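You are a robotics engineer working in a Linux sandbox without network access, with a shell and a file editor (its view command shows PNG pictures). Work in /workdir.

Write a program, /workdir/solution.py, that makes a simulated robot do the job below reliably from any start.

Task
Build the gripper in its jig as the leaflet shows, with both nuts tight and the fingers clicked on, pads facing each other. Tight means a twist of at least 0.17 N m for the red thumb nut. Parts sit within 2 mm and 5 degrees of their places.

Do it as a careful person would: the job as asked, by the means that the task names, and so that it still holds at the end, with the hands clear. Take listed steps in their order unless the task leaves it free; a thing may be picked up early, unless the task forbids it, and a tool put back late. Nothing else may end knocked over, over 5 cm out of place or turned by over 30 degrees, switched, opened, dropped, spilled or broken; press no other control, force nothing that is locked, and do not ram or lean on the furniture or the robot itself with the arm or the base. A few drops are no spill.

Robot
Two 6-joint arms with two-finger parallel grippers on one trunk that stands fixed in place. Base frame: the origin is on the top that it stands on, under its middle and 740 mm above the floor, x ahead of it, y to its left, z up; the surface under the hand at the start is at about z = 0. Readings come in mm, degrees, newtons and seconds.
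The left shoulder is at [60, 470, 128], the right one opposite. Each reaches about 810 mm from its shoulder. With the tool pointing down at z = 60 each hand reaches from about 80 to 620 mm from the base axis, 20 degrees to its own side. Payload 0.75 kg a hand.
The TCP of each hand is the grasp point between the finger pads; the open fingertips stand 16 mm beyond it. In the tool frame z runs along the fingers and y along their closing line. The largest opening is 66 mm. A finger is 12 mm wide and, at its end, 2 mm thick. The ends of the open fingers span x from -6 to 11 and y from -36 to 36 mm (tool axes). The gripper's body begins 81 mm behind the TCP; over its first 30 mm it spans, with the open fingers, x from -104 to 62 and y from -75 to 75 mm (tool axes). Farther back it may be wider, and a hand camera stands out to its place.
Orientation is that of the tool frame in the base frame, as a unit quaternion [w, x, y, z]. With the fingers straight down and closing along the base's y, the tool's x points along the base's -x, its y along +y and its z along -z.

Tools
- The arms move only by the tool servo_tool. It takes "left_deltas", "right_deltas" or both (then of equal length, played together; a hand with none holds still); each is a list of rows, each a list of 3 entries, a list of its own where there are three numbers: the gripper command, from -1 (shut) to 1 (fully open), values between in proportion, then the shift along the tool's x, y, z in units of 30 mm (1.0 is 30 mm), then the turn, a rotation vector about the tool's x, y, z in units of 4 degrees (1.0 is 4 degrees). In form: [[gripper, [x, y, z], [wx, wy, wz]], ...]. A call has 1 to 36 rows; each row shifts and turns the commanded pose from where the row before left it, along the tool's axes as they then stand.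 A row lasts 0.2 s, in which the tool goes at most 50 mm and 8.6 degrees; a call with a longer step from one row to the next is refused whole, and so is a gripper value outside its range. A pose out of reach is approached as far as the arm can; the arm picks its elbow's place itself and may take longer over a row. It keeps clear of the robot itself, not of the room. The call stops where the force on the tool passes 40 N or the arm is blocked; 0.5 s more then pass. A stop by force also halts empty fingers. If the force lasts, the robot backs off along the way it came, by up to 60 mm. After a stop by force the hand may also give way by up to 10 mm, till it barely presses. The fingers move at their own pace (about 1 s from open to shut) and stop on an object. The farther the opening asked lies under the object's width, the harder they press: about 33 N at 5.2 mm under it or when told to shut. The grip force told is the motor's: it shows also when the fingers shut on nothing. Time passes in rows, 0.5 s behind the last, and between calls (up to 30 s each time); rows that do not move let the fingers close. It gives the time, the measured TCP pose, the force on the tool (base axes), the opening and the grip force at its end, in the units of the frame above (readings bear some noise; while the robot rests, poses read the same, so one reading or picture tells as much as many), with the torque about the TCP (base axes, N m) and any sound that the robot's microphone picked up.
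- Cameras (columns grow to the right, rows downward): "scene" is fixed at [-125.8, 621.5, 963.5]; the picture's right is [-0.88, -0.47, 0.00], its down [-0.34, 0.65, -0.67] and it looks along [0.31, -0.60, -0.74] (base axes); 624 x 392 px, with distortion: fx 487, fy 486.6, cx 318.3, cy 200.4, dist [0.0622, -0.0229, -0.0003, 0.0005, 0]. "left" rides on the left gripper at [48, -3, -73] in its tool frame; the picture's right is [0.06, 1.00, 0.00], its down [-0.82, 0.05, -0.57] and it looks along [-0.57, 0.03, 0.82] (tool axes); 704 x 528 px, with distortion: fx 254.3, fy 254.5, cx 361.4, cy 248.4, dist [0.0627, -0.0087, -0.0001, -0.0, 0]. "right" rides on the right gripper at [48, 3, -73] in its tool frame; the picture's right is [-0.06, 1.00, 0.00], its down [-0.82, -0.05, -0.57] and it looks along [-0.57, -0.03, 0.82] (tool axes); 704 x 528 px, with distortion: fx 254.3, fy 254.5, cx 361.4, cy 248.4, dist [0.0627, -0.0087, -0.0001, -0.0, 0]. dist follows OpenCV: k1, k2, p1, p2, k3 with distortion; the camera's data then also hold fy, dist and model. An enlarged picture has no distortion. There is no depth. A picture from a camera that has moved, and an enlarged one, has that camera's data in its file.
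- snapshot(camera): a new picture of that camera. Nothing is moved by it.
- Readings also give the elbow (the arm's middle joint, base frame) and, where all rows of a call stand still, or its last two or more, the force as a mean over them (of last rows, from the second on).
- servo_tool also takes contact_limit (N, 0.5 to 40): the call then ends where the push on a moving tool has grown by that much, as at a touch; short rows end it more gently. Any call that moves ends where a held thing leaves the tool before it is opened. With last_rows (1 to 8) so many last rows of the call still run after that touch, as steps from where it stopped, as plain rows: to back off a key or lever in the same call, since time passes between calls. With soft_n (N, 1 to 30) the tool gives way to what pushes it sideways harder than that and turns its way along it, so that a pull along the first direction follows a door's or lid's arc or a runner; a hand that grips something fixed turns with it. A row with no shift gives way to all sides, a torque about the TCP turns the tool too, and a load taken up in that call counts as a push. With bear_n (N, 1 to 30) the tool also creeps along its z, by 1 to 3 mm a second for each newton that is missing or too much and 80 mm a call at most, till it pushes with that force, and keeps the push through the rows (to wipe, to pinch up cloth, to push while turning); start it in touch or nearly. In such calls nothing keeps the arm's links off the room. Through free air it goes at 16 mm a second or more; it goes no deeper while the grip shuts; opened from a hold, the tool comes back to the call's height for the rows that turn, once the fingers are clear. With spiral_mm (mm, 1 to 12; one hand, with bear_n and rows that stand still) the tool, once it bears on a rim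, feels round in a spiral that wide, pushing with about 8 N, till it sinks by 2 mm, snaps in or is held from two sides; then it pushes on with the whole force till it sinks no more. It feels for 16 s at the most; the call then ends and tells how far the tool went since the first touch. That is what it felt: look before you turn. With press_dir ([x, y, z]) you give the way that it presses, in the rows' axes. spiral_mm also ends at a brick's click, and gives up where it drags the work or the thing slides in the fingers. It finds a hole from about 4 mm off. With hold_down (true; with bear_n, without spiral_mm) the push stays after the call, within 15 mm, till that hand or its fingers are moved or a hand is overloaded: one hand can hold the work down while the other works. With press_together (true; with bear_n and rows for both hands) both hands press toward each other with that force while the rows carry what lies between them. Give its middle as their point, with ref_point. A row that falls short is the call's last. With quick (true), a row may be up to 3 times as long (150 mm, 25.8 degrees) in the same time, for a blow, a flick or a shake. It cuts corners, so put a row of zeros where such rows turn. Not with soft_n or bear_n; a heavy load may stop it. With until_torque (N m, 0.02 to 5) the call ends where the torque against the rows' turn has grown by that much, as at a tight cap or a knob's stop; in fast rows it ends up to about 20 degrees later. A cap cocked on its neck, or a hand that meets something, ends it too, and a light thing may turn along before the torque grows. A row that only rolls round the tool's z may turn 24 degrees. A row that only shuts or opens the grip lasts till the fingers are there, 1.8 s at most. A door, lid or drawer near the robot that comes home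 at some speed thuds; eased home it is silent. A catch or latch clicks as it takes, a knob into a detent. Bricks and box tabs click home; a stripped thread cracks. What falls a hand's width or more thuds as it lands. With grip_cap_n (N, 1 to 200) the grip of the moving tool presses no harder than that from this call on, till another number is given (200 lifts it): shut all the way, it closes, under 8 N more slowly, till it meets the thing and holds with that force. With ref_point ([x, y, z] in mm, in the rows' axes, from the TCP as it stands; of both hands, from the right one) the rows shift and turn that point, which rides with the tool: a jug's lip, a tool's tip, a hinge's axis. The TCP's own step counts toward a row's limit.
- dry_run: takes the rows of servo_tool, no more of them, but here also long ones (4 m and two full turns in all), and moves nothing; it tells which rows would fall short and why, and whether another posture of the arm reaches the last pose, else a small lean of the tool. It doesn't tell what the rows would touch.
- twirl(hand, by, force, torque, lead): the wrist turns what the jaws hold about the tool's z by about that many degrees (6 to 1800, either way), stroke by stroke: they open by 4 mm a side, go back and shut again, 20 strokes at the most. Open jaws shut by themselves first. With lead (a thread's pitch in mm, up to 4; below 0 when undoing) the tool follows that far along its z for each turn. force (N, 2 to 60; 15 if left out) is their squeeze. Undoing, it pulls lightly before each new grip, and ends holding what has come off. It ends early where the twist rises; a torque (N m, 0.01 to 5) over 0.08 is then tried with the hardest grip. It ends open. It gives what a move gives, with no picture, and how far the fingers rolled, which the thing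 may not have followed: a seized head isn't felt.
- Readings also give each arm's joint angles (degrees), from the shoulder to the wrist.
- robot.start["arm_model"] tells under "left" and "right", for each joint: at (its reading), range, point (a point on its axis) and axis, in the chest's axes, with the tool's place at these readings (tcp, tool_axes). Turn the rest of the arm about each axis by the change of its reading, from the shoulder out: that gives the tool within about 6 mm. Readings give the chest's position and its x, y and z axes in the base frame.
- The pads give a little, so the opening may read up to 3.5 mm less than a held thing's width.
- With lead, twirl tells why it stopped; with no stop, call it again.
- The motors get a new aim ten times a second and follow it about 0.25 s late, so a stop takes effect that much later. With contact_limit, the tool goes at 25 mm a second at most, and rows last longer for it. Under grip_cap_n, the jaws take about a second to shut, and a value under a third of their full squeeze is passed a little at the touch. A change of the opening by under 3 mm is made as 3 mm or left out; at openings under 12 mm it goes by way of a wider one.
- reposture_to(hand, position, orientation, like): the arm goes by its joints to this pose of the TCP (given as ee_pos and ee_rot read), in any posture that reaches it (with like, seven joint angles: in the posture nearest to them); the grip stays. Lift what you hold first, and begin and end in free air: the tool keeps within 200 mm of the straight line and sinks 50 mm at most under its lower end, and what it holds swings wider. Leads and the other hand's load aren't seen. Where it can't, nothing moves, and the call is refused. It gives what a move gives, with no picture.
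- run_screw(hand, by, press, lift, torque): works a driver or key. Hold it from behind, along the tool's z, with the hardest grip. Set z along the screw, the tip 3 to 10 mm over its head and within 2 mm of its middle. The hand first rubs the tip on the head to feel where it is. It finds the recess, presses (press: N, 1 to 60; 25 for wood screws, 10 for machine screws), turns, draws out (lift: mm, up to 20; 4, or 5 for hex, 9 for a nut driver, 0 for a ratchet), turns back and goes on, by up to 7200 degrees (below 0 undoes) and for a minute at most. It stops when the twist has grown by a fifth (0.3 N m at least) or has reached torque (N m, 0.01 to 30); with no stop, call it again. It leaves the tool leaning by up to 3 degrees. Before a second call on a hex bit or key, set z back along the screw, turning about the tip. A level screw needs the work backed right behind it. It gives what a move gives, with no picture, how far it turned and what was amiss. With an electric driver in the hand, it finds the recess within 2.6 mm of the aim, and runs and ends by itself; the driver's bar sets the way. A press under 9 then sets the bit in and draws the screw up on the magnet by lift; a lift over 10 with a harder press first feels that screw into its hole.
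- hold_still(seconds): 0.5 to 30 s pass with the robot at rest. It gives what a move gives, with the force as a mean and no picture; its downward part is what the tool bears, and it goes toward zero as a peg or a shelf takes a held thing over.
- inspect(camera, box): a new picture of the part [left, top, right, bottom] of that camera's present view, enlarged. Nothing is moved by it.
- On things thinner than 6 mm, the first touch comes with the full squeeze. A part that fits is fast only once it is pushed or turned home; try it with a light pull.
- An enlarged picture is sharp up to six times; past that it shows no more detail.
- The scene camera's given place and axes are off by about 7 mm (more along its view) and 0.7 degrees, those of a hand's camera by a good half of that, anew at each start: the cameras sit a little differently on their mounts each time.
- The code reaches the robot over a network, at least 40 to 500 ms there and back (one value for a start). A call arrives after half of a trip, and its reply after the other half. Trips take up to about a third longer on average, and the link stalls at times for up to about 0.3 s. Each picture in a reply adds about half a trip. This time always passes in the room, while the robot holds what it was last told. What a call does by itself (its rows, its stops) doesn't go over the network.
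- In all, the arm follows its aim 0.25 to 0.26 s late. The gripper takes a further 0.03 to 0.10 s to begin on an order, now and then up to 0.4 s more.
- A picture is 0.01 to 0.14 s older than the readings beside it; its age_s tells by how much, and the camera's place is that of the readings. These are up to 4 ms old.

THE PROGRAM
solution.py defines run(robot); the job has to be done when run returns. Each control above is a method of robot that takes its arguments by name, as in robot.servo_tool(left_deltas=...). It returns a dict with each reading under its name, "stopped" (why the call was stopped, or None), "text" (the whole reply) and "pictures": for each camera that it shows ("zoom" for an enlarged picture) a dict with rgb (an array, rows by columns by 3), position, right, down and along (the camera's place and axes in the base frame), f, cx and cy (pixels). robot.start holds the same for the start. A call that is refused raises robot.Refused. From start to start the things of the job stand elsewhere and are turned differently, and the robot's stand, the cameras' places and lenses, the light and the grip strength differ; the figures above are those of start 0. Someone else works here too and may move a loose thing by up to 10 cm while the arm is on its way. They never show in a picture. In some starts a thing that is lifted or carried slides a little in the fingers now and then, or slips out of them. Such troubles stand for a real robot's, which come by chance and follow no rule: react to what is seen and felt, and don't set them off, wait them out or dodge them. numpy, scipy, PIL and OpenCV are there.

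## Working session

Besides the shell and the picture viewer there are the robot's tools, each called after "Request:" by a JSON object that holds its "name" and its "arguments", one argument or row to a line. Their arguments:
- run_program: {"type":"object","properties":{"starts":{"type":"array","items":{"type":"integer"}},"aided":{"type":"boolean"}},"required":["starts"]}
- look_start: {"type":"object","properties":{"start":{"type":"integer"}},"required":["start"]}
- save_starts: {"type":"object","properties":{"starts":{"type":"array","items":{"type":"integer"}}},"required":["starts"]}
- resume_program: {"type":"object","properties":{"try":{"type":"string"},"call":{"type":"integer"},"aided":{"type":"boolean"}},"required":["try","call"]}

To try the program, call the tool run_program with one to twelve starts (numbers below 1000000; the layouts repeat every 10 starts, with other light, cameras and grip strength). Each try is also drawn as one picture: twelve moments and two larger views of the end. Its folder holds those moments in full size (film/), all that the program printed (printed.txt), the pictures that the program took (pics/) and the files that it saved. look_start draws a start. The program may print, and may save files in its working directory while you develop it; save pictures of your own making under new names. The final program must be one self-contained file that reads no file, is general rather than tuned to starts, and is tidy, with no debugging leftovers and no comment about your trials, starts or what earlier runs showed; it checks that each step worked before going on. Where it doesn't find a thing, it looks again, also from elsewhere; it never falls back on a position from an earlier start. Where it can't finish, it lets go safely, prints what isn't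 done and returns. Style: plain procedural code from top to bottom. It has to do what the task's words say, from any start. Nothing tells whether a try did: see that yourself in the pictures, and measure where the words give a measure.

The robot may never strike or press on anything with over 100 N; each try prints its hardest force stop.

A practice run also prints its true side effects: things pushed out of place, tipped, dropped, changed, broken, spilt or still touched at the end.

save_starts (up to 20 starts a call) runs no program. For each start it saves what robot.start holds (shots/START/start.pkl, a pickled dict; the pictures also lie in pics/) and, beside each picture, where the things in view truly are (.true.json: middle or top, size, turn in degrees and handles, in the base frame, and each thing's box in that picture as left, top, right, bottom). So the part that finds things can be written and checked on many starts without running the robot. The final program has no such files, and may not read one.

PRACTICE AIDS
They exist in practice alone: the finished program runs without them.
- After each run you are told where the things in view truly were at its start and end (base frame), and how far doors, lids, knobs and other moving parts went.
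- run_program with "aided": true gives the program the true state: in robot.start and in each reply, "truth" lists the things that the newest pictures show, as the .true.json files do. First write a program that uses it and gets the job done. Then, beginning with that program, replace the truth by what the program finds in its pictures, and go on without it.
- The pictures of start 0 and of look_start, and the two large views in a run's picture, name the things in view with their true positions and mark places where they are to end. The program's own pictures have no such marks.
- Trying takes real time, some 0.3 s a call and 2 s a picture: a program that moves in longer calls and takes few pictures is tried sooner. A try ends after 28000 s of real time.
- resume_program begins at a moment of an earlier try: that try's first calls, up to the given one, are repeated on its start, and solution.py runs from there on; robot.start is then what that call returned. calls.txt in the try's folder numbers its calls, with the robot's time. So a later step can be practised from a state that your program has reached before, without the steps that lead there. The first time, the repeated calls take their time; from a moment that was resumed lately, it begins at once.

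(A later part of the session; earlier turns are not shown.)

```bash
cd /workdir; cat dev/src/f_find.py dev/src/g_move.py
```

```text
# ---------------------------------------------------------------- finding the parts

# For each kind: how many there are, its colours, after what turn it is the same again, and how it lies at first.
KINDS = dict(jig=(1, ('dark',), 180, SAME), body=(1, ('light',), 180, SAME), plate=(1, ('light',), 180, SAME),
             cover=(1, ('dark',), 180, SAME), finger=(2, ('orange', 'dark'), 360, spin('y', 103.4)),
             motor=(1, ('light', 'dark'), 90, SAME), pinion=(1, ('brass',), 30, SAME), nut=(2, ('red',), 18, SAME),
             rack=(2, ('light', 'dark'), 360, SAME))
ON_BENCH = (20, 20, .8, .4, .4, 20)
CELL = 4
BENCH = np.stack(np.meshgrid(np.arange(-300, 600, CELL), np.arange(-600, 600, CELL), [0.], indexing='ij'), -1)[:, :, 0]

parts = []


def resting(kind, turn):
    """The part turned so and set on the bench, its middle over the origin."""
    corners = carry(turn, SHAPES[kind]['corners'])
    low, high = corners.min(0), corners.max(0)
    return shift(*-(low + high)[:2] / 2, -low[2]) @ turn


def middle(part):
    m = SHAPES[part['kind']]
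    return carry(part['T'], [(m['low'] + m['high']) / 2])[0]


def around(view, *left_out):
    """All that may hide something in this view."""
    return view['fixed'] + [(SHAPES[part['kind']], part['T'], .3) for part in parts
                            if not any(part is other for other in left_out)]


def from_above(view, layer, height):
    """A layer of the picture, laid out on the bench's grid at this height."""
    if height not in view['above']:
        P = carry(inv(view['T']), BENCH + [0, 0, height])
        near = (P[..., 2:] > 20) & (norm(P, axis=-1, keepdims=True) < 520)
        view['above'][height] = np.where(near, pixel(view, P), -9).astype(np.float32)
    return cv2.remap(layer.astype(np.float32), view['above'][height], None, cv2.INTER_LINEAR)


def silhouette(view, things, rim=5):
    mask = np.zeros(view['size'][::-1], np.uint8)
    for m, T, _ in things:
        for solid in m['solids']:
            P = carry(inv(view['T']) @ T, solid)
            if P[:, 2].max() > 3:
                P[:, 2] = np.maximum(P[:, 2], 3)
                cv2.fillConvexPoly(mask, cv2.convexHull(pixel(view, P).clip(-2e4, 2e4).astype(np.int32)), 1)
    return cv2.dilate(mask, np.ones((rim, rim))) > 0


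def colours(view):
    """Sorts the pixels by how they differ from the blue bench top."""
    if 'colours' not in view:
        red, green, blue = np.log(np.moveaxis(view['image'], 2, 0) + 5)
        tones = np.array([blue - red, green - (red + blue) / 2, (red + green + blue) / 3])
        sample = tones[:, ~silhouette(view, view['fixed']) & (tones[2] > np.percentile(tones[2], 75) - .7)]
        sample = sample[:, sample[0] >= np.percentile(sample[0], 88) - .1]
        cold, hue, bright = tones - np.median(sample, 1)[:, None, None]
        warm = cold < -.5
        dark = ~warm & ((bright < -.7) | (bright < -.35) & (cold < -.11))
        red, brass = warm & (hue < .2 * cold), warm & (hue > -.035 * cold)
        view['colours'] = dict(red=red, brass=brass, orange=warm & ~red & ~brass, dark=dark,
                               light=~warm & ~dark & (cold < -.11), bench=~dark & (cold >= -.11))
    return view['colours']


def likely_places(view, kind, rest):
    """Where a patch of the part's colour and size lies, with bench top around it."""
    _, names, period, _ = KINDS[kind]
    corners = carry(rest, SHAPES[kind]['corners'])
    half, height = corners.max(0)[:2], 8 if kind == 'plate' else min(round(corners[:, 2].max() / 8) * 4, 24)
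    if 'off bench' not in view['above']:
        view['above']['off bench'] = off_bench(view)
    known, layers = silhouette(view, around(view)) | view['above']['off bench'], colours(view)
    own, first, bench = (from_above(view, layer, height) for layer in (
        np.any([layers[name] for name in names], 0) & ~known, layers[names[0]] & ~known, layers['bench'] | known))
    if first.sum() < 3:
        return []
    first = cv2.blur(first, (int(half.max() / CELL) | 1,) * 2) > .1
    patch = grid(norm(half) + 20, CELL)
    side = int(round(len(patch) ** .5))
    yaws = np.arange(0, 180, 15) if np.ptp(half) > 2 else np.arange(0, period, 30)
    scores = []
    for yaw in yaws:
        out = (np.abs(carry(spin('z', -yaw), patch)[:, :2]) - half).max(1).reshape(side, side).T
        inside, outside = (cv2.filter2D(layer, -1, (mask / mask.sum()).astype(np.float32))
                           for layer, mask in ((own, out < 0), (bench, (out > 4) & (out < 20))))
        scores.append(inside * outside * first)
    best, which = np.max(scores, 0), np.argmax(scores, 0)
    places = []
    while best.max() > .2 and len(places) < 4:
        cell = np.unravel_index(best.argmax(), best.shape)
        places.append((best.max(), view, frame(BENCH[cell]) @ spin('z', yaws[which[cell]])))
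        best[norm(BENCH - BENCH[cell], axis=2) < half.max() + 10] = 0
    return places


def likeness(view, kind, T, others):
    """How well the colours in and around the part's outline suit it, and how much of it shows."""
    layers, known = colours(view), silhouette(view, others) | view['above'].get('off bench', False)
    inside, wider = (silhouette(view, [(SHAPES[kind], T, 0)], rim) & ~known for rim in (1, 21))
    ring = wider & ~silhouette(view, [(SHAPES[kind], T, 0)], 9)
    whole = dict(view, centre=view['centre'] + 5e3, size=view['size'] + 1e4)
    shown = len(outline(view, SHAPES[kind], T, others)) / max(1, len(outline(whole, SHAPES[kind], T, [])))
    filled = (inside & ~layers['bench']).sum() / max(inside.sum(), 1)
    clear = (ring & layers['bench']).sum() / max(ring.sum(), 1)
    return min(1, shown + .2) * min(1, filled + .3) * min(1, clear + .25)


def match(view, kind, spot, rest, doubt=ON_BENCH):
    """Fits the part near a likely place."""
    m, others = SHAPES[kind], around(view)
    period = KINDS[kind][2] if rest[2, 2] ** 2 > .99 else 360
    turns = np.arange(0, period, 10) if period <= 30 else np.add.outer(np.arange(0, period, 180), (-16, -8, 0, 8, 16))
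    span = 30 if norm(m['high'] - m['low']) > 100 else 16
    results = search(view, m, spot @ spin('z', turns.ravel()) @ rest, grid(span, 2), 2, others)
    starts = [T for _, T in results[:1]] + [T for _, T in results[1:] if T[:2, :3].ravel() @ results[0][1][:2, :3].ravel() < 0][:1]
    fits = [fit(view, m, T, others, doubt, (8, 5, 3, 2)) for T in starts]
    return [dict(kind=kind, T=T, score=quality * likeness(view, kind, T, others), firm=firm, view=view, fitted=False)
            for T, quality, firm in fits]


def overlaps(part):
    m = SHAPES[part['kind']]
    return any((depth_in(SHAPES[other['kind']], carry(inv(other['T']) @ part['T'], m['P'][::5])) < 0).mean() > .05
               for other in parts)


def find(views, kind, rests, doubt=ON_BENCH):
    """Matches for a part of this kind that is not yet known, the best first."""
    places = [(*place, rest) for rest in rests for view in views for place in likely_places(view, kind, rest)]
    found = []
    for n, (_, view, spot, rest) in enumerate(sorted(places, key=lambda place: -place[0])[:8 + 2 * len(rests)]):
        found += [part for part in match(view, kind, spot, rest, doubt) if part['score'] > .3 and not overlaps(part)]
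        if any(part['score'] > .88 - .04 * n for part in found):
            break
    return sorted(found, key=lambda part: -part['score'])


def map_bench(views):
    """Finds the bench top, and how high the large unknown things on it (the leaflet) can be."""
    seen = np.any([from_above(view, colours(view)['bench'] & ~silhouette(view, view['fixed']), 0) > .9 for view in views], 0)
    _, labels, stats, _ = cv2.connectedComponentsWithStats(seen.astype(np.uint8))
    world['bare'] = labels == 1 + stats[1:, cv2.CC_STAT_AREA].argmax()
    top = cv2.fillConvexPoly(np.zeros(seen.shape, np.uint8), cv2.convexHull(cv2.findNonZero(world['bare'].astype(np.uint8))), 1) > 0
    unknown = (~seen & (distances(BENCH + [0, 0, 3], obstacles()) > 12)).astype(np.uint8)
    large = cv2.morphologyEx(unknown, cv2.MORPH_OPEN, cv2.getStructuringElement(cv2.MORPH_ELLIPSE, (25, 25)))
    world['off bench'] = (large > 0) | ~top
    leaflet = leaflet_side(top, cv2.dilate(large, np.ones((5, 5))))
    slope = 2 * CELL * cv2.distanceTransform(cv2.dilate(leaflet, np.ones((1, 71))), cv2.DIST_L2, 5)
    world['heights'] = np.minimum(slope, 280) * cv2.dilate(leaflet, np.ones((1, 13)))


def leaflet_side(top, large):
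    """The large unknown patches that stand on the bench top, as against the floor around it."""
    inner = cv2.morphologyEx(top * large, cv2.MORPH_OPEN, np.ones((11, 11)))
    return cv2.dilate(inner, np.ones((21, 21))) * large


def off_bench(view):
    """The pixels that look past the free bench top."""
    rows, columns = np.indices(view['size'][::-1])
    rays = np.dstack([(np.dstack([columns, rows]) - view['centre']) / view['f'], np.ones(rows.shape)]) @ view['T'][:3, :3].T
    ground = place_of(view['T']) + rays * view['T'][2, 3] / np.maximum(-rays[..., 2:], 1e-3)
    cells = ((ground - BENCH[0, 0])[..., 1::-1] / CELL).astype(np.float32)
    return cv2.remap(world['off bench'].astype(np.uint8), cells, None, cv2.INTER_NEAREST, borderValue=1) > 0


# ---------------------------------------------------------------- moving

def read(reply):
    for arm in arms.values():
        take_readings(arm, reply)
        follow_hand(arm)
    return reply


def follow_hand(arm):
    if arm['held']:
        arm['held']['T'] = tool_at(arm) @ arm['hold']


def rows_through(arm, aims):
    poses = chain(arm, np.vstack([arm['aim'], aims]))[-1]
    return [[arm['grip'], (step[:3] / 30).tolist(), (step[3:] / 4).tolist()] for step in untwist(inv(poses[:-1]) @ poses[1:])]


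def between(arm, a, b, length=40, turn=7.5):
    """Joint poses from a to b, in steps no longer than this."""
    poses = chain(arm, np.linspace(a, b, 7))[-1]
    steps = gap_between(poses[:-1], poses[1:])
    n = int(6 * max(norm(steps[:, :3], axis=1).max() / length, norm(steps[:, 3:], axis=1).max() / turn)) + 1
    return np.linspace(a, b, n + 1)[1:]


def servo(arm, rows, **options):
    return read(robot.servo_tool(**{arm['hand'] + '_deltas': rows}, **options))


def send(arm, aims, **options):
    """Takes the motors' aim through these joint poses."""
    aims = np.vstack([between(arm, a, b, 49, 8.4) for a, b in zip([arm['aim'], *aims], aims)])
    for first in range(0, len(aims), 36):
        reply = servo(arm, rows_through(arm, aims[first:first + 36]), **options)
        arm['aim'] = arm['q'] if reply['stopped'] else aims[first:first + 36][-1]
        if reply['stopped']:
            break
    return reply


def drive(arm, goals, pressing=False):
    """Takes the joints through the goals. The aim leads each joint by its friction, and what a joint
    then misses in free air shows where the aim really was."""
    start = expected = arm['q']
    aims, way = [arm['aim']], np.zeros(6)
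    for goal in goals:
        moves = np.abs(goal - expected) > .012
        way = np.where(moves, np.sign(goal - expected), way)
        expected = np.where(moves, goal, expected)
        aims.append(np.where(moves, goal + way * FRICTION, aims[-1]))
    reply = send(arm, aims[1:] + aims[-1:] * 2 + ([] if pressing else [expected]))
    if pressing:
        return reply
    if reply['stopped']:
        raise Trouble('the arm was stopped: ' + reply['stopped'])
    miss = arm['q'] - expected
    if norm(place_of(tool_at(arm)) - place_of(tool_at(arm, expected))) > 25 or 'out of reach' in reply['text']:
        send(arm, [arm['q']])
        raise Trouble('the arm fell short')
    arm['aim'] = arm['aim'] + miss * np.abs(way) * np.interp(np.abs(expected - start), (0, 3, 20), (.25, .45, .7))
    return reply


def line(arm, T, step=20):
    """Joint poses along a straight line of the tool."""
    here = tool_at(arm)
    move = gap_between(here, T)
    n = int(max(norm(move[:3]) / step, norm(move[3:]) / 4)) + 1
    steps = twist(np.outer(np.arange(1, n + 1) / n, move))
    goals = joints_for(arm, frame(place_of(here) + place_of(steps), steps[:, :3, :3] @ here[:3, :3]))
    return goals.clip(*JOINT_RANGE.T)


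def lift(arm, height, step=20):
    drive(arm, line(arm, raised(tool_at(arm), height), step))


def shoulder_step(arm, q, point, height):
    """The turn of the shoulder alone that raises the point by this much."""
    return np.eye(6)[1] * height / jacobian(arm, q, point)[2, 1]


def settle(arm, T, point, above=0, within=.4):
    """Brings a point of the tool exactly to its place at T, or to where the shoulder alone can lower it there."""
    goal = joints_for(arm, T)
    goal = goal + shoulder_step(arm, goal, point, above)
    J = jacobian(arm, goal, point)
    sideways = J - np.outer(J[:, 1], J[2] / J[2, 1])
    sideways[2] = J[2]
    J = sideways / np.array([within, within, 1.4 * within + above / 2, 2 * within, 2 * within, within])[:, None]
    choices = np.array(list(itertools.product((0, 1), repeat=6)))
    for _ in range(7):
        miss = J @ (goal - arm['q'])
        steps = np.linalg.pinv(J * choices[:, None]) @ miss * choices
        best = (((miss - steps @ J.T) ** 2).sum(1) + choices @ (.4 * (J * SCATTER) ** 2).sum(0) + .1 * choices.sum(1)).argmin()
        if norm(miss) < 1.3 or best == 0:
            break
        drive(arm, [arm['q'] + steps[best]])


def set_jaws(arm, gap):
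    grip = float(np.clip(gap / 33 - 1, -1, 1))
    if grip != arm['grip']:
        arm['grip'] = grip
        servo(arm, [[grip, [0, 0, 0], [0, 0, 0]]])


def hand_points(gap):
    return np.vstack([(JAW_POINTS + [0, gap / 2, 0]) * [1, s, 1] for s in BOTH] + [PALM_POINTS])


def obstacles(*left_out):
    return [(SHAPES[part['kind']], part['T']) for part in parts if not any(part is other for other in left_out)] + FIXED


def distances(points, things):
    """How far each point lies from the nearest of these things; 99 where none is near."""
    flat = points.reshape(-1, 3)
    gaps = np.full(len(flat), 99.)
    for m, T in things:
        corners = carry(T, m['corners'])
        near = np.flatnonzero(flat[:, 2] < corners[:, 2].max() + 45)
        near = near[((flat[near] > corners.min(0) - 45) & (flat[near] < corners.max(0) + 45)).all(1)]
        gaps[near] = np.minimum(gaps[near], depth_in(m, carry(inv(T), flat[near])))
    return gaps.reshape(points.shape[:-1])


def over_bench(points):
    """How high points lie over the bench and the unknown things on it."""
    cell = np.round((points[..., :2] - BENCH[0, 0, :2]) / CELL).astype(int).clip(0, np.array(BENCH.shape[:2]) - 1)
    return points[..., 2] - world['heights'][cell[..., 0], cell[..., 1]]


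def room_for(arm, q, gap, things):
    """How far the hand and forearm keep from these things, and from the bench, at each joint pose."""
    frames = chain(arm, q)
    forearm = carry(frames[3], [(0, 0, -along) for along in range(0, 200, 25)])
    points = np.concatenate([carry(tool_at(arm, q), hand_points(gap)), forearm], -2)
    padding = np.r_[PADDING, [35] * 8]
    return (distances(points, things) - padding).min(-1), (over_bench(points) - padding).min(-1)


def robot_allows(arm, path):
    """Whether the robot would follow this path; three rows lead up to its start."""
    make_way(arm)
    picks = np.unique(np.linspace(0, len(path) - 1, 30).round().astype(int))
    aims = np.vstack([np.linspace(arm['aim'], path[0], 5)[1:-1], path[picks]])
    text = robot.dry_run(**{arm['hand'] + '_deltas': rows_through(arm, aims)})['text']
    short = re.search(r'would fall short: row [\d, ]*?(\d+) \(', text)
    return 'every row is in reach' in text or bool(short) and int(short[1]) <= 3


def route_is_clear(arm, corners):
    path = np.vstack([corners[:1]] + [between(arm, a, b, 12, 5) for a, b in zip(corners, corners[1:])])
    things, tools = obstacles(arm['held']), tool_at(arm, path)
    room = np.minimum(*room_for(arm, path, arm['gap'], things))
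    if arm['held']:
        points = carry(tools @ arm['hold'], SKINS[arm['held']['kind']])
        room = np.minimum(room, np.minimum(distances(points, things), over_bench(points)).min(-1))
    from_ends = [end + .15 * norm(place_of(tools) - place_of(T), axis=1) for end, T in zip(room[[0, -1]], tools[[0, -1]])]
    return (room > np.minimum(np.minimum(*from_ends) - 3, 16)).all() and robot_allows(arm, path)


def travel(arm, T):
    """Takes the hand to T through free air: directly, over the things, or drawn in toward the shoulder."""
    make_way(arm)
    arm['fix'] = SAME
    follow_hand(arm)

    def via(pose, height, radius):
        out = place_of(pose)[:2] - arm['shoulder'][:2]
        spot = arm['shoulder'][:2] + out * min(1, radius / norm(out))
        return joints_for(arm, frame([*spot, height], pose[:3, :3])).clip(*(JOINT_RANGE + [2, -2]).T)

    here, top = tool_at(arm), max(tool_at(arm)[2, 3], T[2, 3])
    routes = [[]] + [[via(here, top + up, 999), via(T, top + up, 999)] for up in (0, 40, 80, 130)]
    routes += [[via(*end, radius) for end, radius in zip([(here, height)] * 2 + [(T, height)] * 2, (999, near, near, 999))]
               for height in (top + 20, max(top + 60, 200)) for near in (400, 300)]
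    for route in routes:
        corners = [arm['q'], *route, joints_for(arm, T)]
        if route_is_clear(arm, corners):
            arm['busy'] = True
            for corner in corners[1:]:
                if np.abs(corner - arm['q']).max() > 1 or corner is corners[-1]:
                    drive(arm, between(arm, arm['q'], corner))
            return
    raise Trouble('no clear way for the hand')


def make_way(arm):
    for other in arms.values():
        if other is not arm and other['busy']:
            park(other)


def park(arm):
    arm['busy'] = False
    travel(arm, shift(250, 390 * arm['side'], 240) @ spin('z', -25 * arm['side']) @ DOWN)
    arm['busy'] = False
```

```bash
cd /workdir; cat dev/src/h_plan.py dev/src/i_survey.py
```

```text
# ---------------------------------------------------------------- choosing grips

TIP = 16.5
HOVER = 60
LOW_POINTS = [(5, 0, TIP), (-5, 0, TIP), (68, 0, -66), (-110, 0, -82)]
# Where each kind can be gripped: the closing line's turn from the part's y, the width there, the middles of the
# gripped faces, how far beyond them the fingertips may end, and a handicap.
HOLDS = dict(
    plate=[(0, 48, [(x, 0, 6) for x in (0, -18, 18, -34, 34)], (-1, 1.5, 4), 0),
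           (90, 5.8, [(-53, 0, 50), (53, 0, 50)], (6,), 8)],
    motor=[(0, 35, [(0, 0, 24), (-9, 0, 24), (9, 0, 24)], (3, 12), 0)],
    body=[(0, 48, [(x, 0, 34) for x in (0, -18, 18, -36, 36)], (2, 14), 0)],
    pinion=[(0, 13.4, [(0, 0, 15)], (2, 2.9), 0)],
    rack=[(0, 6.9, [(20, 1.55, 16)], (1, 3.5), 0), (90, 14, [(20, 1.55, 16)], (1, 3.5), 1)],
    cover=[(0, 48, [(x, 0, 4) for x in (0, -18, 18, -36, 36)], (-1, .8, 2.6), 0)],
    nut=[(0, 22, [(0, 0, 10)], (3, 7), 0)],
    finger=[(0, 32.5, [(0, 7.25, 8)], (2, 6), 0), (0, 18, [(-1, 0, 24)], (3, 8), 0), (90, 18, [(0, 16, 8)], (2, 6), 2)])
# How far above its place a part first meets what takes it.
ENTRY = dict(plate=5.6, motor=4, body=59.5, pinion=17, rack=10.5, cover=21.5, nut=7.5, finger=11.5)


def weight_middle(kind):
    solids = SHAPES[kind]['solids']
    return np.average([solid.mean(0) for solid in solids], 0, [ConvexHull(solid).volume for solid in solids])


def same_turns(kind):
    return spin('z', np.arange(0, 360, max(KINDS[kind][2], 30)))


@functools.cache
def rests_of(kind):
    """The ways a part can lie on the bench, the usual one first."""
    corners, centre, rests = SHAPES[kind]['corners'], weight_middle(kind), [KINDS[kind][3]]
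    for plane in np.unique(ConvexHull(corners).equations.round(3), axis=0):
        turn = frame(R=Rotation.align_vectors([0, 0, -1], plane[:3])[0].as_matrix())
        feet = carry(turn, corners - centre)
        height = -feet[:, 2].min()
        feet = feet[feet[:, 2] < .4 - height, :2]
        steady = -ConvexHull(feet, qhull_options='QJ').equations[:, 2].max() > .04 * height
        turns = spin('z', np.arange(0, 360, KINDS[kind][2] if KINDS[kind][2] > 30 else 3))
        if steady and height < 35 and all(((rest @ turns)[:, 2, :3] @ turn[2, :3]).max() < .98 for rest in rests):
            long = np.linalg.eigh(np.cov(carry(turn, SKINS[kind])[:, :2].T))[1][:, 1]
            rests.append(spin('z', -np.degrees(np.arctan2(long[1], long[0]))) @ turn)
    return [resting(kind, turn) for turn in rests]


@functools.cache
def grips_of(kind):
    """All grips on a part: the tool's pose in the part's frame, the width gripped and the grip's handicap."""
    m, centre, grips = SHAPES[kind], weight_middle(kind), []
    pad = np.stack(np.meshgrid([-4, -2, 0, 2, 4], [1], TIP - np.arange(.5, 20)), -1).reshape(-1, 3)
    for turn, width, middles, depths, handicap in HOLDS[kind]:
        pads = np.array([pad * [1, s * (width / 2 - min(1.2, width / 8)), 1] for s in BOTH])
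        for spot, depth, tilt, flip in itertools.product(middles, depths, np.arange(0, 360, 12), (0, 180)):
            tool = frame(spot) @ spin('z', turn) @ spin('y', tilt) @ spin('z', flip) @ shift(0, 0, depth - TIP)
            touch = (depth_in(m, carry(tool, pads)) < 0).sum(1).min()
            if touch >= 8 and (depth_in(m, carry(tool, hand_points(opening(width)))) - PADDING).min() > 2:
                lever = norm((centre - spot)[:2]) * norm(m['high'] - m['low']) / 2500
                grips.append(dict(tool=tool, width=width, cost=handicap + 40 / touch + lever))
    return grips


def opening(width):
    return min(max(width + 9, 15), 66)


def strain(arm, tools, hover):
    """How awkward these tool poses are for the arm; endless where they are out of reach."""
    lean = np.degrees(np.arccos(-tools[..., 2, 2].clip(-1, 1)))
    cost = np.full(lean.shape, np.inf)
    fair = (lean < 63) & (np.abs(tools[..., 2, 1]) < .3)
    q = np.array([joints_for(arm, raised(tools[fair], height)) for height in (0, hover)])
    spare = np.minimum(q - JOINT_RANGE[:, 0], JOINT_RANGE[:, 1] - q).min(0)
    cost[fair] = np.where(spare.min(-1) > 2, (lean[fair] / 30) ** 2 + 15 / spare.min(-1).clip(1), np.inf)
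    return cost


def crowding(arm, part, pose, grip, hover):
    """How tight it is for the hand to come down to a part at this pose; endless where it doesn't fit."""
    q = joints_for(arm, raised(pose @ grip['tool'], np.linspace(0, hover, 6)))
    things, bench = (room.min() for room in room_for(arm, q, opening(grip['width']), obstacles(part)))
    return 8 / things if things > 1.2 and bench > 1.2 else np.inf


def free_spots(part):
    """Roomy places on the bench to set a part down, among them one that both arms reach."""
    room = CELL * cv2.distanceTransform(world['bare'].astype(np.uint8), cv2.DIST_L2, 5)
    for other in parts:
        if other is not part:
            room = np.minimum(room, CELL * cv2.distanceTransform((~footprint(other, 0)).astype(np.uint8), cv2.DIST_L2, 5))
    reach = np.array([norm(BENCH[..., :2] - arm['shoulder'][:2], axis=-1) for arm in arms.values()])
    room[(reach.min(0) < 250) | (reach.min(0) > 530) | (room < norm(np.ptp(SHAPES[part['kind']]['corners'], 0)) / 2 + 8)] = 0
    spots = []
    for wanted in [reach.max(0) < 560] + [True] * 6:
        cell = np.unravel_index((room * wanted).argmax(), room.shape)
        if (room * wanted)[cell] > 0:
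            spots.append(BENCH[cell])
            room[norm(BENCH - BENCH[cell], axis=2) < 90] = 0
    return np.reshape(spots, (-1, 3))


def footprint(part, rim):
    mask = np.zeros(BENCH.shape[:2], np.uint8)
    cells = (carry(part['T'], SHAPES[part['kind']]['corners']) - BENCH[0, 0])[:, 1::-1] / CELL
    cv2.fillConvexPoly(mask, cv2.convexHull(cells.round().astype(np.int32)), 1)
    return cv2.dilate(mask, np.ones((2 * rim + 1,) * 2)) > 0


def stops_for(part, rests):
    turned_rests = spin('z', np.arange(0, 360, 30))[:, None] @ np.array(rests)
    return (frame(free_spots(part))[:, None, None] @ turned_rests).reshape(-1, 4, 4)


def plan(part, place):
    """The first leg of the easiest way to bring a part to its place, by way of the bench where one grip won't do.
    Gives the arm, the grip, the part's pose as that grip counts it, where to put it, and whether that is its place."""
    kind, turns = part['kind'], same_turns(part['kind'])
    grips, n = grips_of(kind), len(turns)
    options = list(itertools.product(arms.values(), grips))
    handicaps = np.array([3 + grip['cost'] + 2 * grip.get(arm['hand'], 0) for arm, grip in options])
    rests = [resting(kind, SAME), resting(kind, frame(R=part['T'][:3, :3]))]
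    for extra in ([], rests_of(kind)):
        stops = stops_for(part, (rests[:1] if part['T'][2, 2] > .99 else rests) + extra)
        poses = np.concatenate([part['T'] @ turns, place @ turns, stops])
        hovers = np.r_[[HOVER] * n, [ENTRY[kind] + 20] * n, [HOVER] * len(stops)]
        tools = poses[:, None] @ np.array([grip['tool'] for grip in grips])
        cost = np.hstack([np.vstack([strain(arm, tools[a:b], hovers[a] - 15) for a, b in ((0, n), (n, 2 * n), (2 * n, None))])
                          for arm in arms.values()])
        cost[np.tile(carry(tools, LOW_POINTS)[..., 2].min(-1) < 1.2, 2)] = np.inf
        checks = np.zeros(cost.shape, int)
        while legs := cheapest_legs(cost, handicaps, n):
            ends = [(i, g) for a, g, b in legs for i in (a, b)]
            level = min(checks[end] for end in ends)
            if level == 2:
                a, g, b = legs[0]
                return *options[g], poses[a], poses[b], len(legs) == 1
            for i, g in ends:
                if checks[i, g] == level:
                    checks[i, g] += 1
                    arm, grip = options[g]
                    cost[i, g] += (crowding, self_crowding)[level](arm, part, poses[i], grip, hovers[i])
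    raise Trouble(f'no way to bring the {kind} to its place')


def self_crowding(arm, part, pose, grip, hover):
    """Endless where the robot won't take its hand so near to itself."""
    q = joints_for(arm, raised(pose @ grip['tool'], np.linspace(hover, 0, 4)))
    if room_for(arm, q, 66, FIXED)[0].min() > 30:
        return 0
    return 0 if robot_allows(arm, q) else np.inf


def cheapest_legs(cost, handicaps, n):
    """The cheapest chain of (from, grip, to) from one of the first n poses to one of the next n."""
    reached, history, best = np.where(np.arange(len(cost)) < n, 0, np.inf), [], (np.inf, 0, 0)
    for count in range(4):
        taken = reached[:, None] + cost
        put = taken.min(0) + handicaps + cost
        history.append((taken.argmin(0), put.argmin(1)))
        reached = put.min(1)
        best = min(best, (reached[n:2 * n].min(), count + 1, n + reached[n:2 * n].argmin()), key=lambda b: b[0])
        reached[:2 * n] = np.inf
        if reached.min() + handicaps.min() >= best[0]:
            break
    legs, end = [], best[2]
    for starts, grips in history[:best[1]][::-1]:
        legs.insert(0, (starts[grips[end]], grips[end], end))
        end = legs[0][0]
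    return legs


# ---------------------------------------------------------------- surveying

def facing(arm, point, yaw=0):
    """The tool pointing down, turned by yaw from where its camera is on the shoulder's side."""
    x, y = np.subtract(point[:2], arm['shoulder'][:2])
    return spin('z', np.degrees(np.arctan2(y, x)) + yaw) @ DOWN


def viewpoint(arm, point, height, yaw=0, pitch=0, sway=0):
    """The tool pose at this height from which the camera sees the point clear of the fingers."""
    turn = facing(arm, point, yaw) @ spin('y', pitch) @ spin('x', sway)
    ray, eye = turn[:3, :3] @ (-.2, 0, 1), turn[:3, :3] @ place_of(arm['mount'])
    return frame(point - eye + ray * (height + eye[2] - point[2]) / ray[2]) @ turn


def try_travel(arm, T):
    if not in_reach(arm, T) or min(room_for(arm, joints_for(arm, T), 66, obstacles(arm['held']))) < 10:
        return False
    try:
        travel(arm, T)
    except Trouble:
        return False
    return True


def go_over(point, height):
    """Brings the nearer hand's camera over a point."""
    for arm in sorted(arms.values(), key=lambda arm: norm(arm['shoulder'] - point)):
        for up, pitch, yaw in itertools.product((0, 60), (0, 20), (0, 45, -45, 90, -90)):
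            if not arm['held'] and try_travel(arm, viewpoint(arm, point, height + up, yaw, pitch)):
                return arm
    raise Trouble('no place to look from')


def sweep(places):
    """Wide pictures of the bench from over these places."""
    for arm in arms.values():
        for x, y in places:
            if try_travel(arm, shift(x, y * arm['side'], 240) @ spin('z', -90 * arm['side']) @ DOWN):
                set_jaws(arm, 66)
                yield look(arm)


def sight_jig(view, doubt, good):
    """Measures the jig in a picture for the calibration."""
    m, T = SHAPES['jig'], world['jig']
    view.pop('jig', None)
    if doubt[0] > 3:
        starts = search(view, m, yawed(T, np.arange(-8, 9, 4)), grid(3 * doubt[0], 2.5), 2.5, view['fixed'])
        T = fit(view, m, starts[0][1], view['fixed'], doubt, (24, 16, 12, 8))[0] if starts else T
    T, quality, firm = fit_well(view, m, T, view['fixed'], doubt, tries=3)
    if quality > good:
        note_jig(view, T, firm)


def recalibrate(views, doubt, good):
    for view in views:
        sight_jig(view, doubt, good)
    calibrate(views)
    parts[0]['T'] = world['jig']


def find_jig(views):
    found = find(views, 'jig', [SAME], (20, 20, 10, 4, 4, 20))
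    return found[0] if found and found[0]['score'] > .55 else None


def calibrate_on_jig(views):
    """Calibrates both arms, roughly on the wide pictures and then on close ones from all sides."""
    world['jig'] = shift(*parts[0]['T'][:2, 3], 0) @ spin('z', untwist(parts[0]['T'])[5])
    recalibrate(views, (15, 15, 10, 4, 4, 4), .65)
    recalibrate(views, (3, 3, 3, 1, 1, 1), .65)
    map_bench(views)
    centre, close = place_of(world['jig']) + [0, 0, 8], []
    for arm in reversed(arms.values()):
        for height, yaw, pitch, sway in ((130, 0, 0, 0), (120, 0, 28, 0), (130, 75, 0, 0), (130, 75, 0, 22), (130, 150, -15, 0),
                                         (130, 0, -20, 0), (130, -75, 0, 0), (130, -75, 0, -22), (130, -150, -15, 0)):
            if try_travel(arm, viewpoint(arm, centre, height, yaw, pitch, sway)):
                set_jaws(arm, 66)
                close.append(look(arm, carry(world['jig'], SHAPES['jig']['corners']), 16))
        match_readings(arm, [view for view in views + close if view['hand'] == arm['hand']])
    for view in close:
        sight_jig(aim_view(view), (6, 6, 6, 3, 3, 3), .7)
    calibrate(views + close)
    for _ in range(2):
        recalibrate(views + close, (1.5, 1.5, 1.5, .5, .5, .5), .7)
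    if any(sum('jig' in view and view['hand'] == hand for view in views + close) < 3 for hand in arms):
        raise Trouble('the jig could not be measured')


def confirm(part):
    """Takes a closer look at a doubtful match; gives the better match, or None."""
    arm = go_over(middle(part), 110)
    set_jaws(arm, 66)
    view = look(arm, carry(part['T'], SHAPES[part['kind']]['corners']), 30)
    rest = resting(part['kind'], frame(R=part['T'][:3, :3]))
    found = match(view, part['kind'], frame((*middle(part)[:2], 0)), rest)
    return max((part for part in found if part['score'] > .6 and not overlaps(part)), key=lambda part: part['score'], default=None)


def seek(kind, views, rests):
    """Finds one more part of this kind, in these pictures or else in new ones from all over the bench."""
    refuted = []
    for batch in itertools.chain([views], ([view] for view in sweep(SECOND_SWEEP + FIRST_SWEEP))):
        for part in find(batch, kind, rests)[:4]:
            if part['score'] > .75 or all(norm(middle(part) - place) > 15 for place in refuted):
                refuted.append(middle(part))
                part = part if part['score'] > .75 else confirm(part)
                if part:
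                    parts.append(part)
                    return part
    raise Trouble(f'a {kind} is nowhere to be seen')


FIRST_SWEEP = [(220, 390), (100, 290), (150, 170), (120, 50)]
SECOND_SWEEP = [(250, 340), (250, 170), (220, 20), (20, 200)]


def survey():
    """Calibrates the arms and finds the jig, the free bench top and all the parts."""
    world.update({'slide': 0, 'heights': np.zeros(BENCH.shape[:2]), 'off bench': np.zeros(BENCH.shape[:2], bool)})
    views = list(sweep(FIRST_SWEEP))
    jig = find_jig(views) or find_jig(views := views + list(sweep(SECOND_SWEEP)))
    if not jig:
        raise Trouble('the jig is nowhere to be seen')
    parts.append(dict(jig, fitted=True))
    calibrate_on_jig(views)
    map_bench(views)
    for kind, (count, *_) in list(KINDS.items())[1:]:
        for _ in range(count):
            seek(kind, views, rests_of(kind)[:1])
    for part in parts[1:]:
        world['bare'] |= footprint(part, 4) & ~world['off bench']
```

```bash
cd /workdir; cat dev/src/j_handle.py dev/src/j_nuts.py dev/src/k_run.py
```

```text
# ---------------------------------------------------------------- picking and placing

SLIDING = ('rack', 'finger')


def forget(part):
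    parts[:] = [other for other in parts if other is not part]
    for arm in arms.values():
        if arm['held'] is part:
            arm['held'] = None
    world['last seen'] = middle(part) * [1, 1, 0]


def measure(arm, part, doubt, span=0):
    """Looks closely at a part that is not held; gives its pose and how well that fits."""
    m, T = SHAPES[part['kind']], part['T']
    view = look(arm, carry(T, m['corners']), 6 + span)
    others = around(view, part)
    starts = search(view, m, yawed(T, np.arange(-6, 7, 3)), grid(span, 1), 1, others) if span else []
    return fit_well(view, m, starts[0][1] if starts else T, others, doubt, prior=T)[:2]


def anchor(arm):
    """Corrects the arm's pose, so that the assembly shows in its picture where it is known to be."""
    members = [part for part in parts if part['fitted']]
    m = joined([(SHAPES[part['kind']], inv(world['jig']) @ part['T']) for part in members])
    arm['fix'] = SAME
    view = look(arm, carry(world['jig'], m['corners']))
    T, quality, _ = fit_well(view, m, world['jig'], around(view, *members), (1.2, 1.2, 1, .3, .3, .5), tries=3, good=.75)
    if quality > .55:
        arm['fix'] = world['jig'] @ inv(T)
        follow_hand(arm)


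def see_hold(arm):
    """Measures how the part sits in the hand; gives how far it had shifted."""
    part = arm['held']
    m = SHAPES[part['kind']]
    view = look(arm, carry(part['T'], m['corners']), 5)
    before, others = part['T'], around(view, part)
    fits = [fit_well(view, m, before, others, (1.5, .6, 1.5, 1, 3, 1), axes=view['tool'], good=.8)]
    if fits[0][1] < arm['sharpness'] - .08:
        pivot = view['tool'] @ shift(0, 0, 10)
        swung = pivot @ spin('y', np.arange(-30, 31, 5)) @ inv(pivot) @ before
        starts = search(view, m, swung, grid(12, 1, view['tool'][:3, [0, 2]].T), 1, others)[:3]
        fits += [fit_well(view, m, T, others, (3, .6, 3, 1.5, 6, 1.5), axes=view['tool'], tries=2) for _, T in starts]
    T, quality, _ = max(fits, key=lambda result: result[1])
    if quality < .5:
        raise Trouble(f'the {part["kind"]} is not seen in the hand')
    arm.update(hold=inv(view['tool']) @ T, sharpness=max(quality, arm['sharpness'] - .03))
    part['T'] = T
    return norm(carry(T, m['corners']) - carry(before, m['corners']), axis=1).max()


def still_gripping(arm):
    return arm['width'] - 4.5 < arm['gap'] < arm['width'] + 2.5


def take_hold(arm, part, grip):
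    """Comes down on a part and shuts the jaws on it."""
    travel(arm, raised(part['T'] @ grip['tool'], HOVER))
    set_jaws(arm, 66)
    T, quality = measure(arm, part, (8, 8, 1.5, .7, .7, 8), 10)
    if quality < .6:
        forget(part)
        raise Trouble(f'the {part["kind"]} is not where it was')
    part['T'] = T
    if not (in_reach(arm, T @ grip['tool']) and crowding(arm, part, T, grip, HOVER) < np.inf):
        raise Trouble(f'the {part["kind"]} needs another grip')
    set_jaws(arm, opening(grip['width']) + 4)
    drive(arm, line(arm, raised(T @ grip['tool'], HOVER - 10)))
    set_jaws(arm, opening(grip['width']))
    drive(arm, line(arm, raised(T @ grip['tool'], 12), 12))
    T, quality = measure(arm, part, (2, 2, 1, .5, .5, 2))
    if quality < .5:
        raise Trouble(f'the {part["kind"]} has shifted')
    part['T'] = T
    settle(arm, T @ grip['tool'], (0, 0, TIP - 5), within=.6)
    set_jaws(arm, 0)
    arm.update(held=part, sharpness=quality, width=grip['width'], hold=inv(tool_at(arm)) @ T)
    arm['hold'][1, 3] = inv(grip['tool'])[1, 3]
    if not still_gripping(arm):
        let_go(arm)
        raise Trouble(f'the jaws missed the {part["kind"]}')


def pick(arm, part, grip):
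    take_hold(arm, part, grip)
    lift(arm, 8, 4)
    lift(arm, HOVER - 8)
    see_hold(arm)


def let_go(arm):
    arm['held'] = None
    set_jaws(arm, opening(arm['width']))
    lift(arm, HOVER, 12)


def foot_of(kind, pose):
    """The point of the part that lies lowest under its middle at this pose."""
    corners = carry(pose, SHAPES[kind]['corners'])
    return carry(inv(pose), [[*(corners.min(0) + corners.max(0))[:2] / 2, corners[:, 2].min()]])[0]


def held_foot(arm, pose):
    return carry(arm['hold'], [foot_of(arm['held']['kind'], pose)])[0]


def off_from(arm, pose):
    """Where the foot of the held part is, from where it would be at this pose."""
    foot = [foot_of(arm['held']['kind'], pose)]
    return (carry(arm['held']['T'], foot) - carry(pose, foot))[0]


def line_up(arm, pose, above, within):
    """Holds the part just over this pose, measuring it in the hand till it stays put."""
    for _ in range(4):
        settle(arm, pose @ inv(arm['hold']), held_foot(arm, pose), above, within)
        if see_hold(arm) < 2 * within:
            return


def lower(arm, pose, below):
    """Lowers the held part by the shoulder alone, to this pose and a little beyond."""
    steps = np.linspace(0, off_from(arm, pose)[2] + below, 4)[1:]
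    drive(arm, [arm['q'] + shoulder_step(arm, arm['q'], held_foot(arm, pose), -step) for step in steps], True)


def relax(arm):
    send(arm, [arm['q']])


def set_down(arm, pose):
    """Sets the held part on the bench."""
    part = arm['held']
    travel(arm, raised(pose @ inv(arm['hold']), HOVER - 15))
    see_hold(arm)
    drive(arm, line(arm, raised(pose @ inv(arm['hold']), 8), 12))
    line_up(arm, pose, 4, 1)
    lower(arm, pose, 2.5)
    relax(arm)
    let_go(arm)
    part['T'] = pose


def stir(arm, pose, radius):
    """Rubs the held part in a spiral about this pose, so that it can drop in. The shoulder presses it down
    meanwhile, and the joints with little friction move it."""
    foot = held_foot(arm, pose)
    turn = np.linspace(0, 5 * np.pi, 26)
    size = radius * np.interp(turn, turn[[0, -3, -1]], (.3, 1, 0))
    along = np.minimum(size, 1.2 if arm['held']['kind'] == 'rack' else radius)
    moves = np.c_[np.c_[along * np.cos(turn), size * np.sin(turn)] @ pose[:2, :2].T - off_from(arm, pose)[:2],
                  np.zeros((26, 3)), gap_between(arm['held']['T'], pose)[5] + .25 * size * np.sin(1.7 * turn)]
    weights = np.array([1, 1, .5, .4, .4, 2])
    J = np.vstack([weights[:, None] * jacobian(arm, arm['q'], foot), np.diag(FRICTION * [1, 99, 6, 1, 1, 1])])
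    steps = (moves * weights) @ np.linalg.pinv(J)[:, :6].T
    steps[:, 1] = 0
    drive(arm, arm['q'] + shoulder_step(arm, arm['q'], foot, -4) + steps, True)


def press_down(arm, place):
    """Lowers the part step by step, stirring it wherever it catches; tells whether it got down."""
    entry, radii = ENTRY[arm['held']['kind']], [2, 3, 4]
    goal = entry - 5
    lower(arm, place, -goal)
    while (height := off_from(arm, place)[2]) > min(entry / 2.5, 3):
        if height > goal + 3.5:
            if not radii:
                return False
            stir(arm, place, radii.pop(0))
            see_hold(arm)
            goal = height - 5.5
        else:
            goal = max(height - 7, -4)
            drive(arm, line(arm, raised(place @ inv(arm['hold']), goal), 4), True)
    return True


def bring_over(arm, place):
    """Carries the held part to just over the entry of its place."""
    travel(arm, raised(place @ inv(arm['hold']), ENTRY[arm['held']['kind']] + 20))
    see_hold(arm)
    anchor(arm)


def hold_at_entry(arm, place):
    entry = ENTRY[arm['held']['kind']]
    drive(arm, line(arm, raised(place @ inv(arm['hold']), entry + 5), 8))
    line_up(arm, raised(place, entry), 4, .4)


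def insert(arm, place):
    """Lowers the held part into its place."""
    bring_over(arm, place)
    for _ in range(3):
        hold_at_entry(arm, place)
        seated = press_down(arm, place)
        relax(arm)
        if seated:
            return
    raise Trouble(f'the {arm["held"]["kind"]} does not go in')


def misfit(part, place):
    """How far a part is from its place: sideways, in height and in its lean."""
    off = inv(place) @ part['T']
    return norm(off[:2, 3]), abs(off[2, 3]), np.degrees(np.arccos(min(off[2, 2], 1)))


def check_seat(arm, part, place):
    """Looks at a part that has been let go; it counts as fitted if it sits in its place."""
    set_jaws(arm, 66)
    anchor(arm)
    part['T'], quality = measure(arm, part, (1.5, 1.5, 1.5, 1.5, 1.5, 2))
    if quality < .55:
        forget(part)
        raise Trouble(f'the {part["kind"]} is not seen in its place')
    if np.any(np.greater(misfit(part, place), (1.8, 2, 3))):
        raise Trouble(f'the {part["kind"]} does not sit right')
    slide = (inv(place) @ part['T'])[0, 3]
    part.update(fitted=True, T=place)
    if part['kind'] in SLIDING:
        note_slide(slide)


def note_slide(step):
    """The racks, geared together, stand farther out by this much than was thought."""
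    world['slide'] += step
    for part in parts:
        if part['fitted'] and part['kind'] in SLIDING:
            part['T'] = part['T'] @ shift(step, 0, 0)


# ---------------------------------------------------------------- the nuts

ROLL = np.eye(6)[5]
NUT_GRIP = shift(0, 0, 5) @ DOWN @ shift(0, 0, -TIP)


def roll(arm, angle, step=22, **options):
    """Rolls the wrist alone to this angle."""
    turn = np.clip(angle, *JOINT_RANGE[5]) - arm['aim'][5]
    n = int(abs(turn) / step) + 1
    reply = servo(arm, [[arm['grip'], [0, 0, 0], [0, 0, turn / n / 4]]] * n, **options)
    arm['aim'] = arm['q'] if reply['stopped'] else arm['aim'] + turn * ROLL
    return reply


def free_roll(arm, nut, place, tool):
    """The nut's pose at the start of the longest stroke that the wrist can make there, and the stroke's length."""
    q = joints_for(arm, place @ tool)
    path = q + np.outer(np.arange(-160, 161, 5) - q[5], ROLL)
    for margin in (10, 16, 22, 28):
        clear = (room_for(arm, path, 32, FIXED)[0] > margin) & (np.minimum(*room_for(arm, path, 32, obstacles(nut))) > 1)
        stroke = max((run[clear[run]] for run in np.split(np.arange(len(path)), np.flatnonzero(~clear))), key=len)
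        if len(stroke) > 12 and robot_allows(arm, path[stroke][::-1 if arm['aim'][5] > 0 else 1]):
            return yawed(place, q[5] - path[stroke[0], 5]), 5 * (len(stroke) - 1)
    raise Trouble('no room to turn the nut')


def start_nut(arm, place):
    """Sets the held nut on its stud and gives it a first turn."""
    start, stroke = free_roll(arm, arm['held'], place, inv(arm['hold']))
    bring_over(arm, start)
    hold_at_entry(arm, start)
    lower(arm, start, -2.5)
    stir(arm, start, 1.5)
    see_hold(arm)
    if norm(off_from(arm, start)[:2]) > 2.5:
        raise Trouble('the nut is not on its stud')
    arm['held']['started'] = arm['hand']
    roll(arm, arm['aim'][5] + stroke, 12, until_torque=.1)
    relax(arm)
    let_go(arm)


def run_nut_down(arm, nut, place):
    """Turns a nut that is on its stud, stroke by stroke, till the wrist feels that it is tight."""
    start, stroke = free_roll(arm, nut, place, NUT_GRIP)
    tool = start @ NUT_GRIP
    travel(arm, raised(tool, HOVER - 15))
    set_jaws(arm, 66)
    anchor(arm)
    set_jaws(arm, 31)
    drive(arm, line(arm, raised(tool, 8), 12))
    low, snug, arm['width'] = joints_for(arm, tool)[5], 0, 22
    for _ in range(3000 // stroke + 5):
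        settle(arm, tool, (0, 0, TIP), within=.8)
        set_jaws(arm, 0)
        if not still_gripping(arm):
            break
        if snug and tighten(arm, low) > TIGHT:
            return let_go(arm)
        snug = snug + 1 if roll(arm, low + stroke, 16, until_torque=.1)['stopped'] else 0
        set_jaws(arm, 31)
        roll(arm, low)
    let_go(arm)
    raise Trouble('the nut does not come tight')


TIGHT = .23  # N m as read, which includes the wrist's own friction


def tighten(arm, low):
    """Turns on in small steps; gives the greatest torque felt."""
    peak = 0
    for angle in low + np.arange(5, 61, 5):
        peak = max(peak, roll(arm, angle)[arm['hand'] + '_torque'][2])
        if peak > .31:
            break
    relax(arm)
    return peak


# ---------------------------------------------------------------- the job

PLACES = dict(plate=(0, 0, 10), motor=(0, 0, 19), body=(0, 0, 22.5), pinion=(0, 0, 56.7), rack=(0, 15, 56.7),
              cover=(0, 0, 67), nut=(53, 0, 74.5), finger=(20, 0, 77.2))
STEPS = [('plate', 0), ('motor', 0), ('body', 0), ('pinion', 0), ('rack', 0), ('rack', 1), ('cover', 0), ('nut', 0), ('nut', 1),
         ('finger', 0), ('finger', 1)]


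def place_for(kind, end):
    """Where a part belongs; end tells which of a pair it is."""
    return world['jig'] @ spin('z', 180 * end) @ shift(*PLACES[kind]) @ shift(world['slide'] * (kind in SLIDING), 0, 0)


def loose_part(kind, place):
    """The loose part of this kind that lies nearest to the place; one that is missing is looked for first."""
    if sum(part['kind'] == kind for part in parts) < KINDS[kind][0]:
        arm = go_over(world['last seen'], 170)
        set_jaws(arm, 66)
        seek(kind, [look(arm)], rests_of(kind))
    loose = [part for part in parts if part['kind'] == kind and not part['fitted']]
    return min(loose, key=lambda part: norm(middle(part) - place_of(place)))


def recover(arm):
    """Frees the hand after a step that went wrong."""
    read(robot.hold_still(seconds=1))
    part = arm['held']
    if part and not still_gripping(arm):
        forget(part)
    relax(arm)
    if part and part.get('started'):
        return let_go(arm)
    if arm['held'] or room_for(arm, arm['q'], arm['gap'], obstacles())[0] < 20:
        lift(arm, HOVER, 12)
    if arm['held']:
        set_down(arm, spot_for(arm))


def spot_for(arm):
    """The easiest pose on the bench for the part as it is held."""
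    part = arm['held']
    grip = dict(tool=inv(arm['hold']), width=arm['width'])
    stops = stops_for(part, rests_of(part['kind']))
    cost = strain(arm, stops @ grip['tool'], HOVER) + norm(place_of(stops) - middle(part), axis=1) / 100
    cost += 3 * (stops[:, 2, 2] < .99)
    for i in np.argsort(cost)[:np.isfinite(cost).sum()]:
        if crowding(arm, part, stops[i], grip, HOVER) + self_crowding(arm, part, stops[i], grip, HOVER) < np.inf:
            return stops[i]
    raise Trouble(f'no room to set the {part["kind"]} down')


def fit_part(kind, end):
    for _ in range(12):
        place = place_for(kind, end)
        part = loose_part(kind, place)
        arm = None
        try:
            if part.get('started'):
                arm = arms[part['started']]
                run_nut_down(arm, part, place)
                return check_seat(arm, part, place)
            arm, grip, part['T'], target, last = plan(part, place)
            grip[arm['hand']] = grip.get(arm['hand'], 0) + 1
            pick(arm, part, grip)
            if not last:
                set_down(arm, target)
            elif kind == 'nut':
                start_nut(arm, target)
            else:
                insert(arm, target)
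                let_go(arm)
            grip[arm['hand']] -= 1
            if last and not part.get('started'):
                return check_seat(arm, part, target)
        except Trouble as trouble:
            if not arm:
                raise
            print('Trying again:', trouble)
            recover(arm)
    raise Trouble(f'the {kind} could not be fitted')


def run(given_robot):
    global robot
    robot = given_robot
    for hand in SIDES:
        arms[hand] = new_arm(hand)
    survey()
    for kind, end in STEPS:
        fit_part(kind, end)
```

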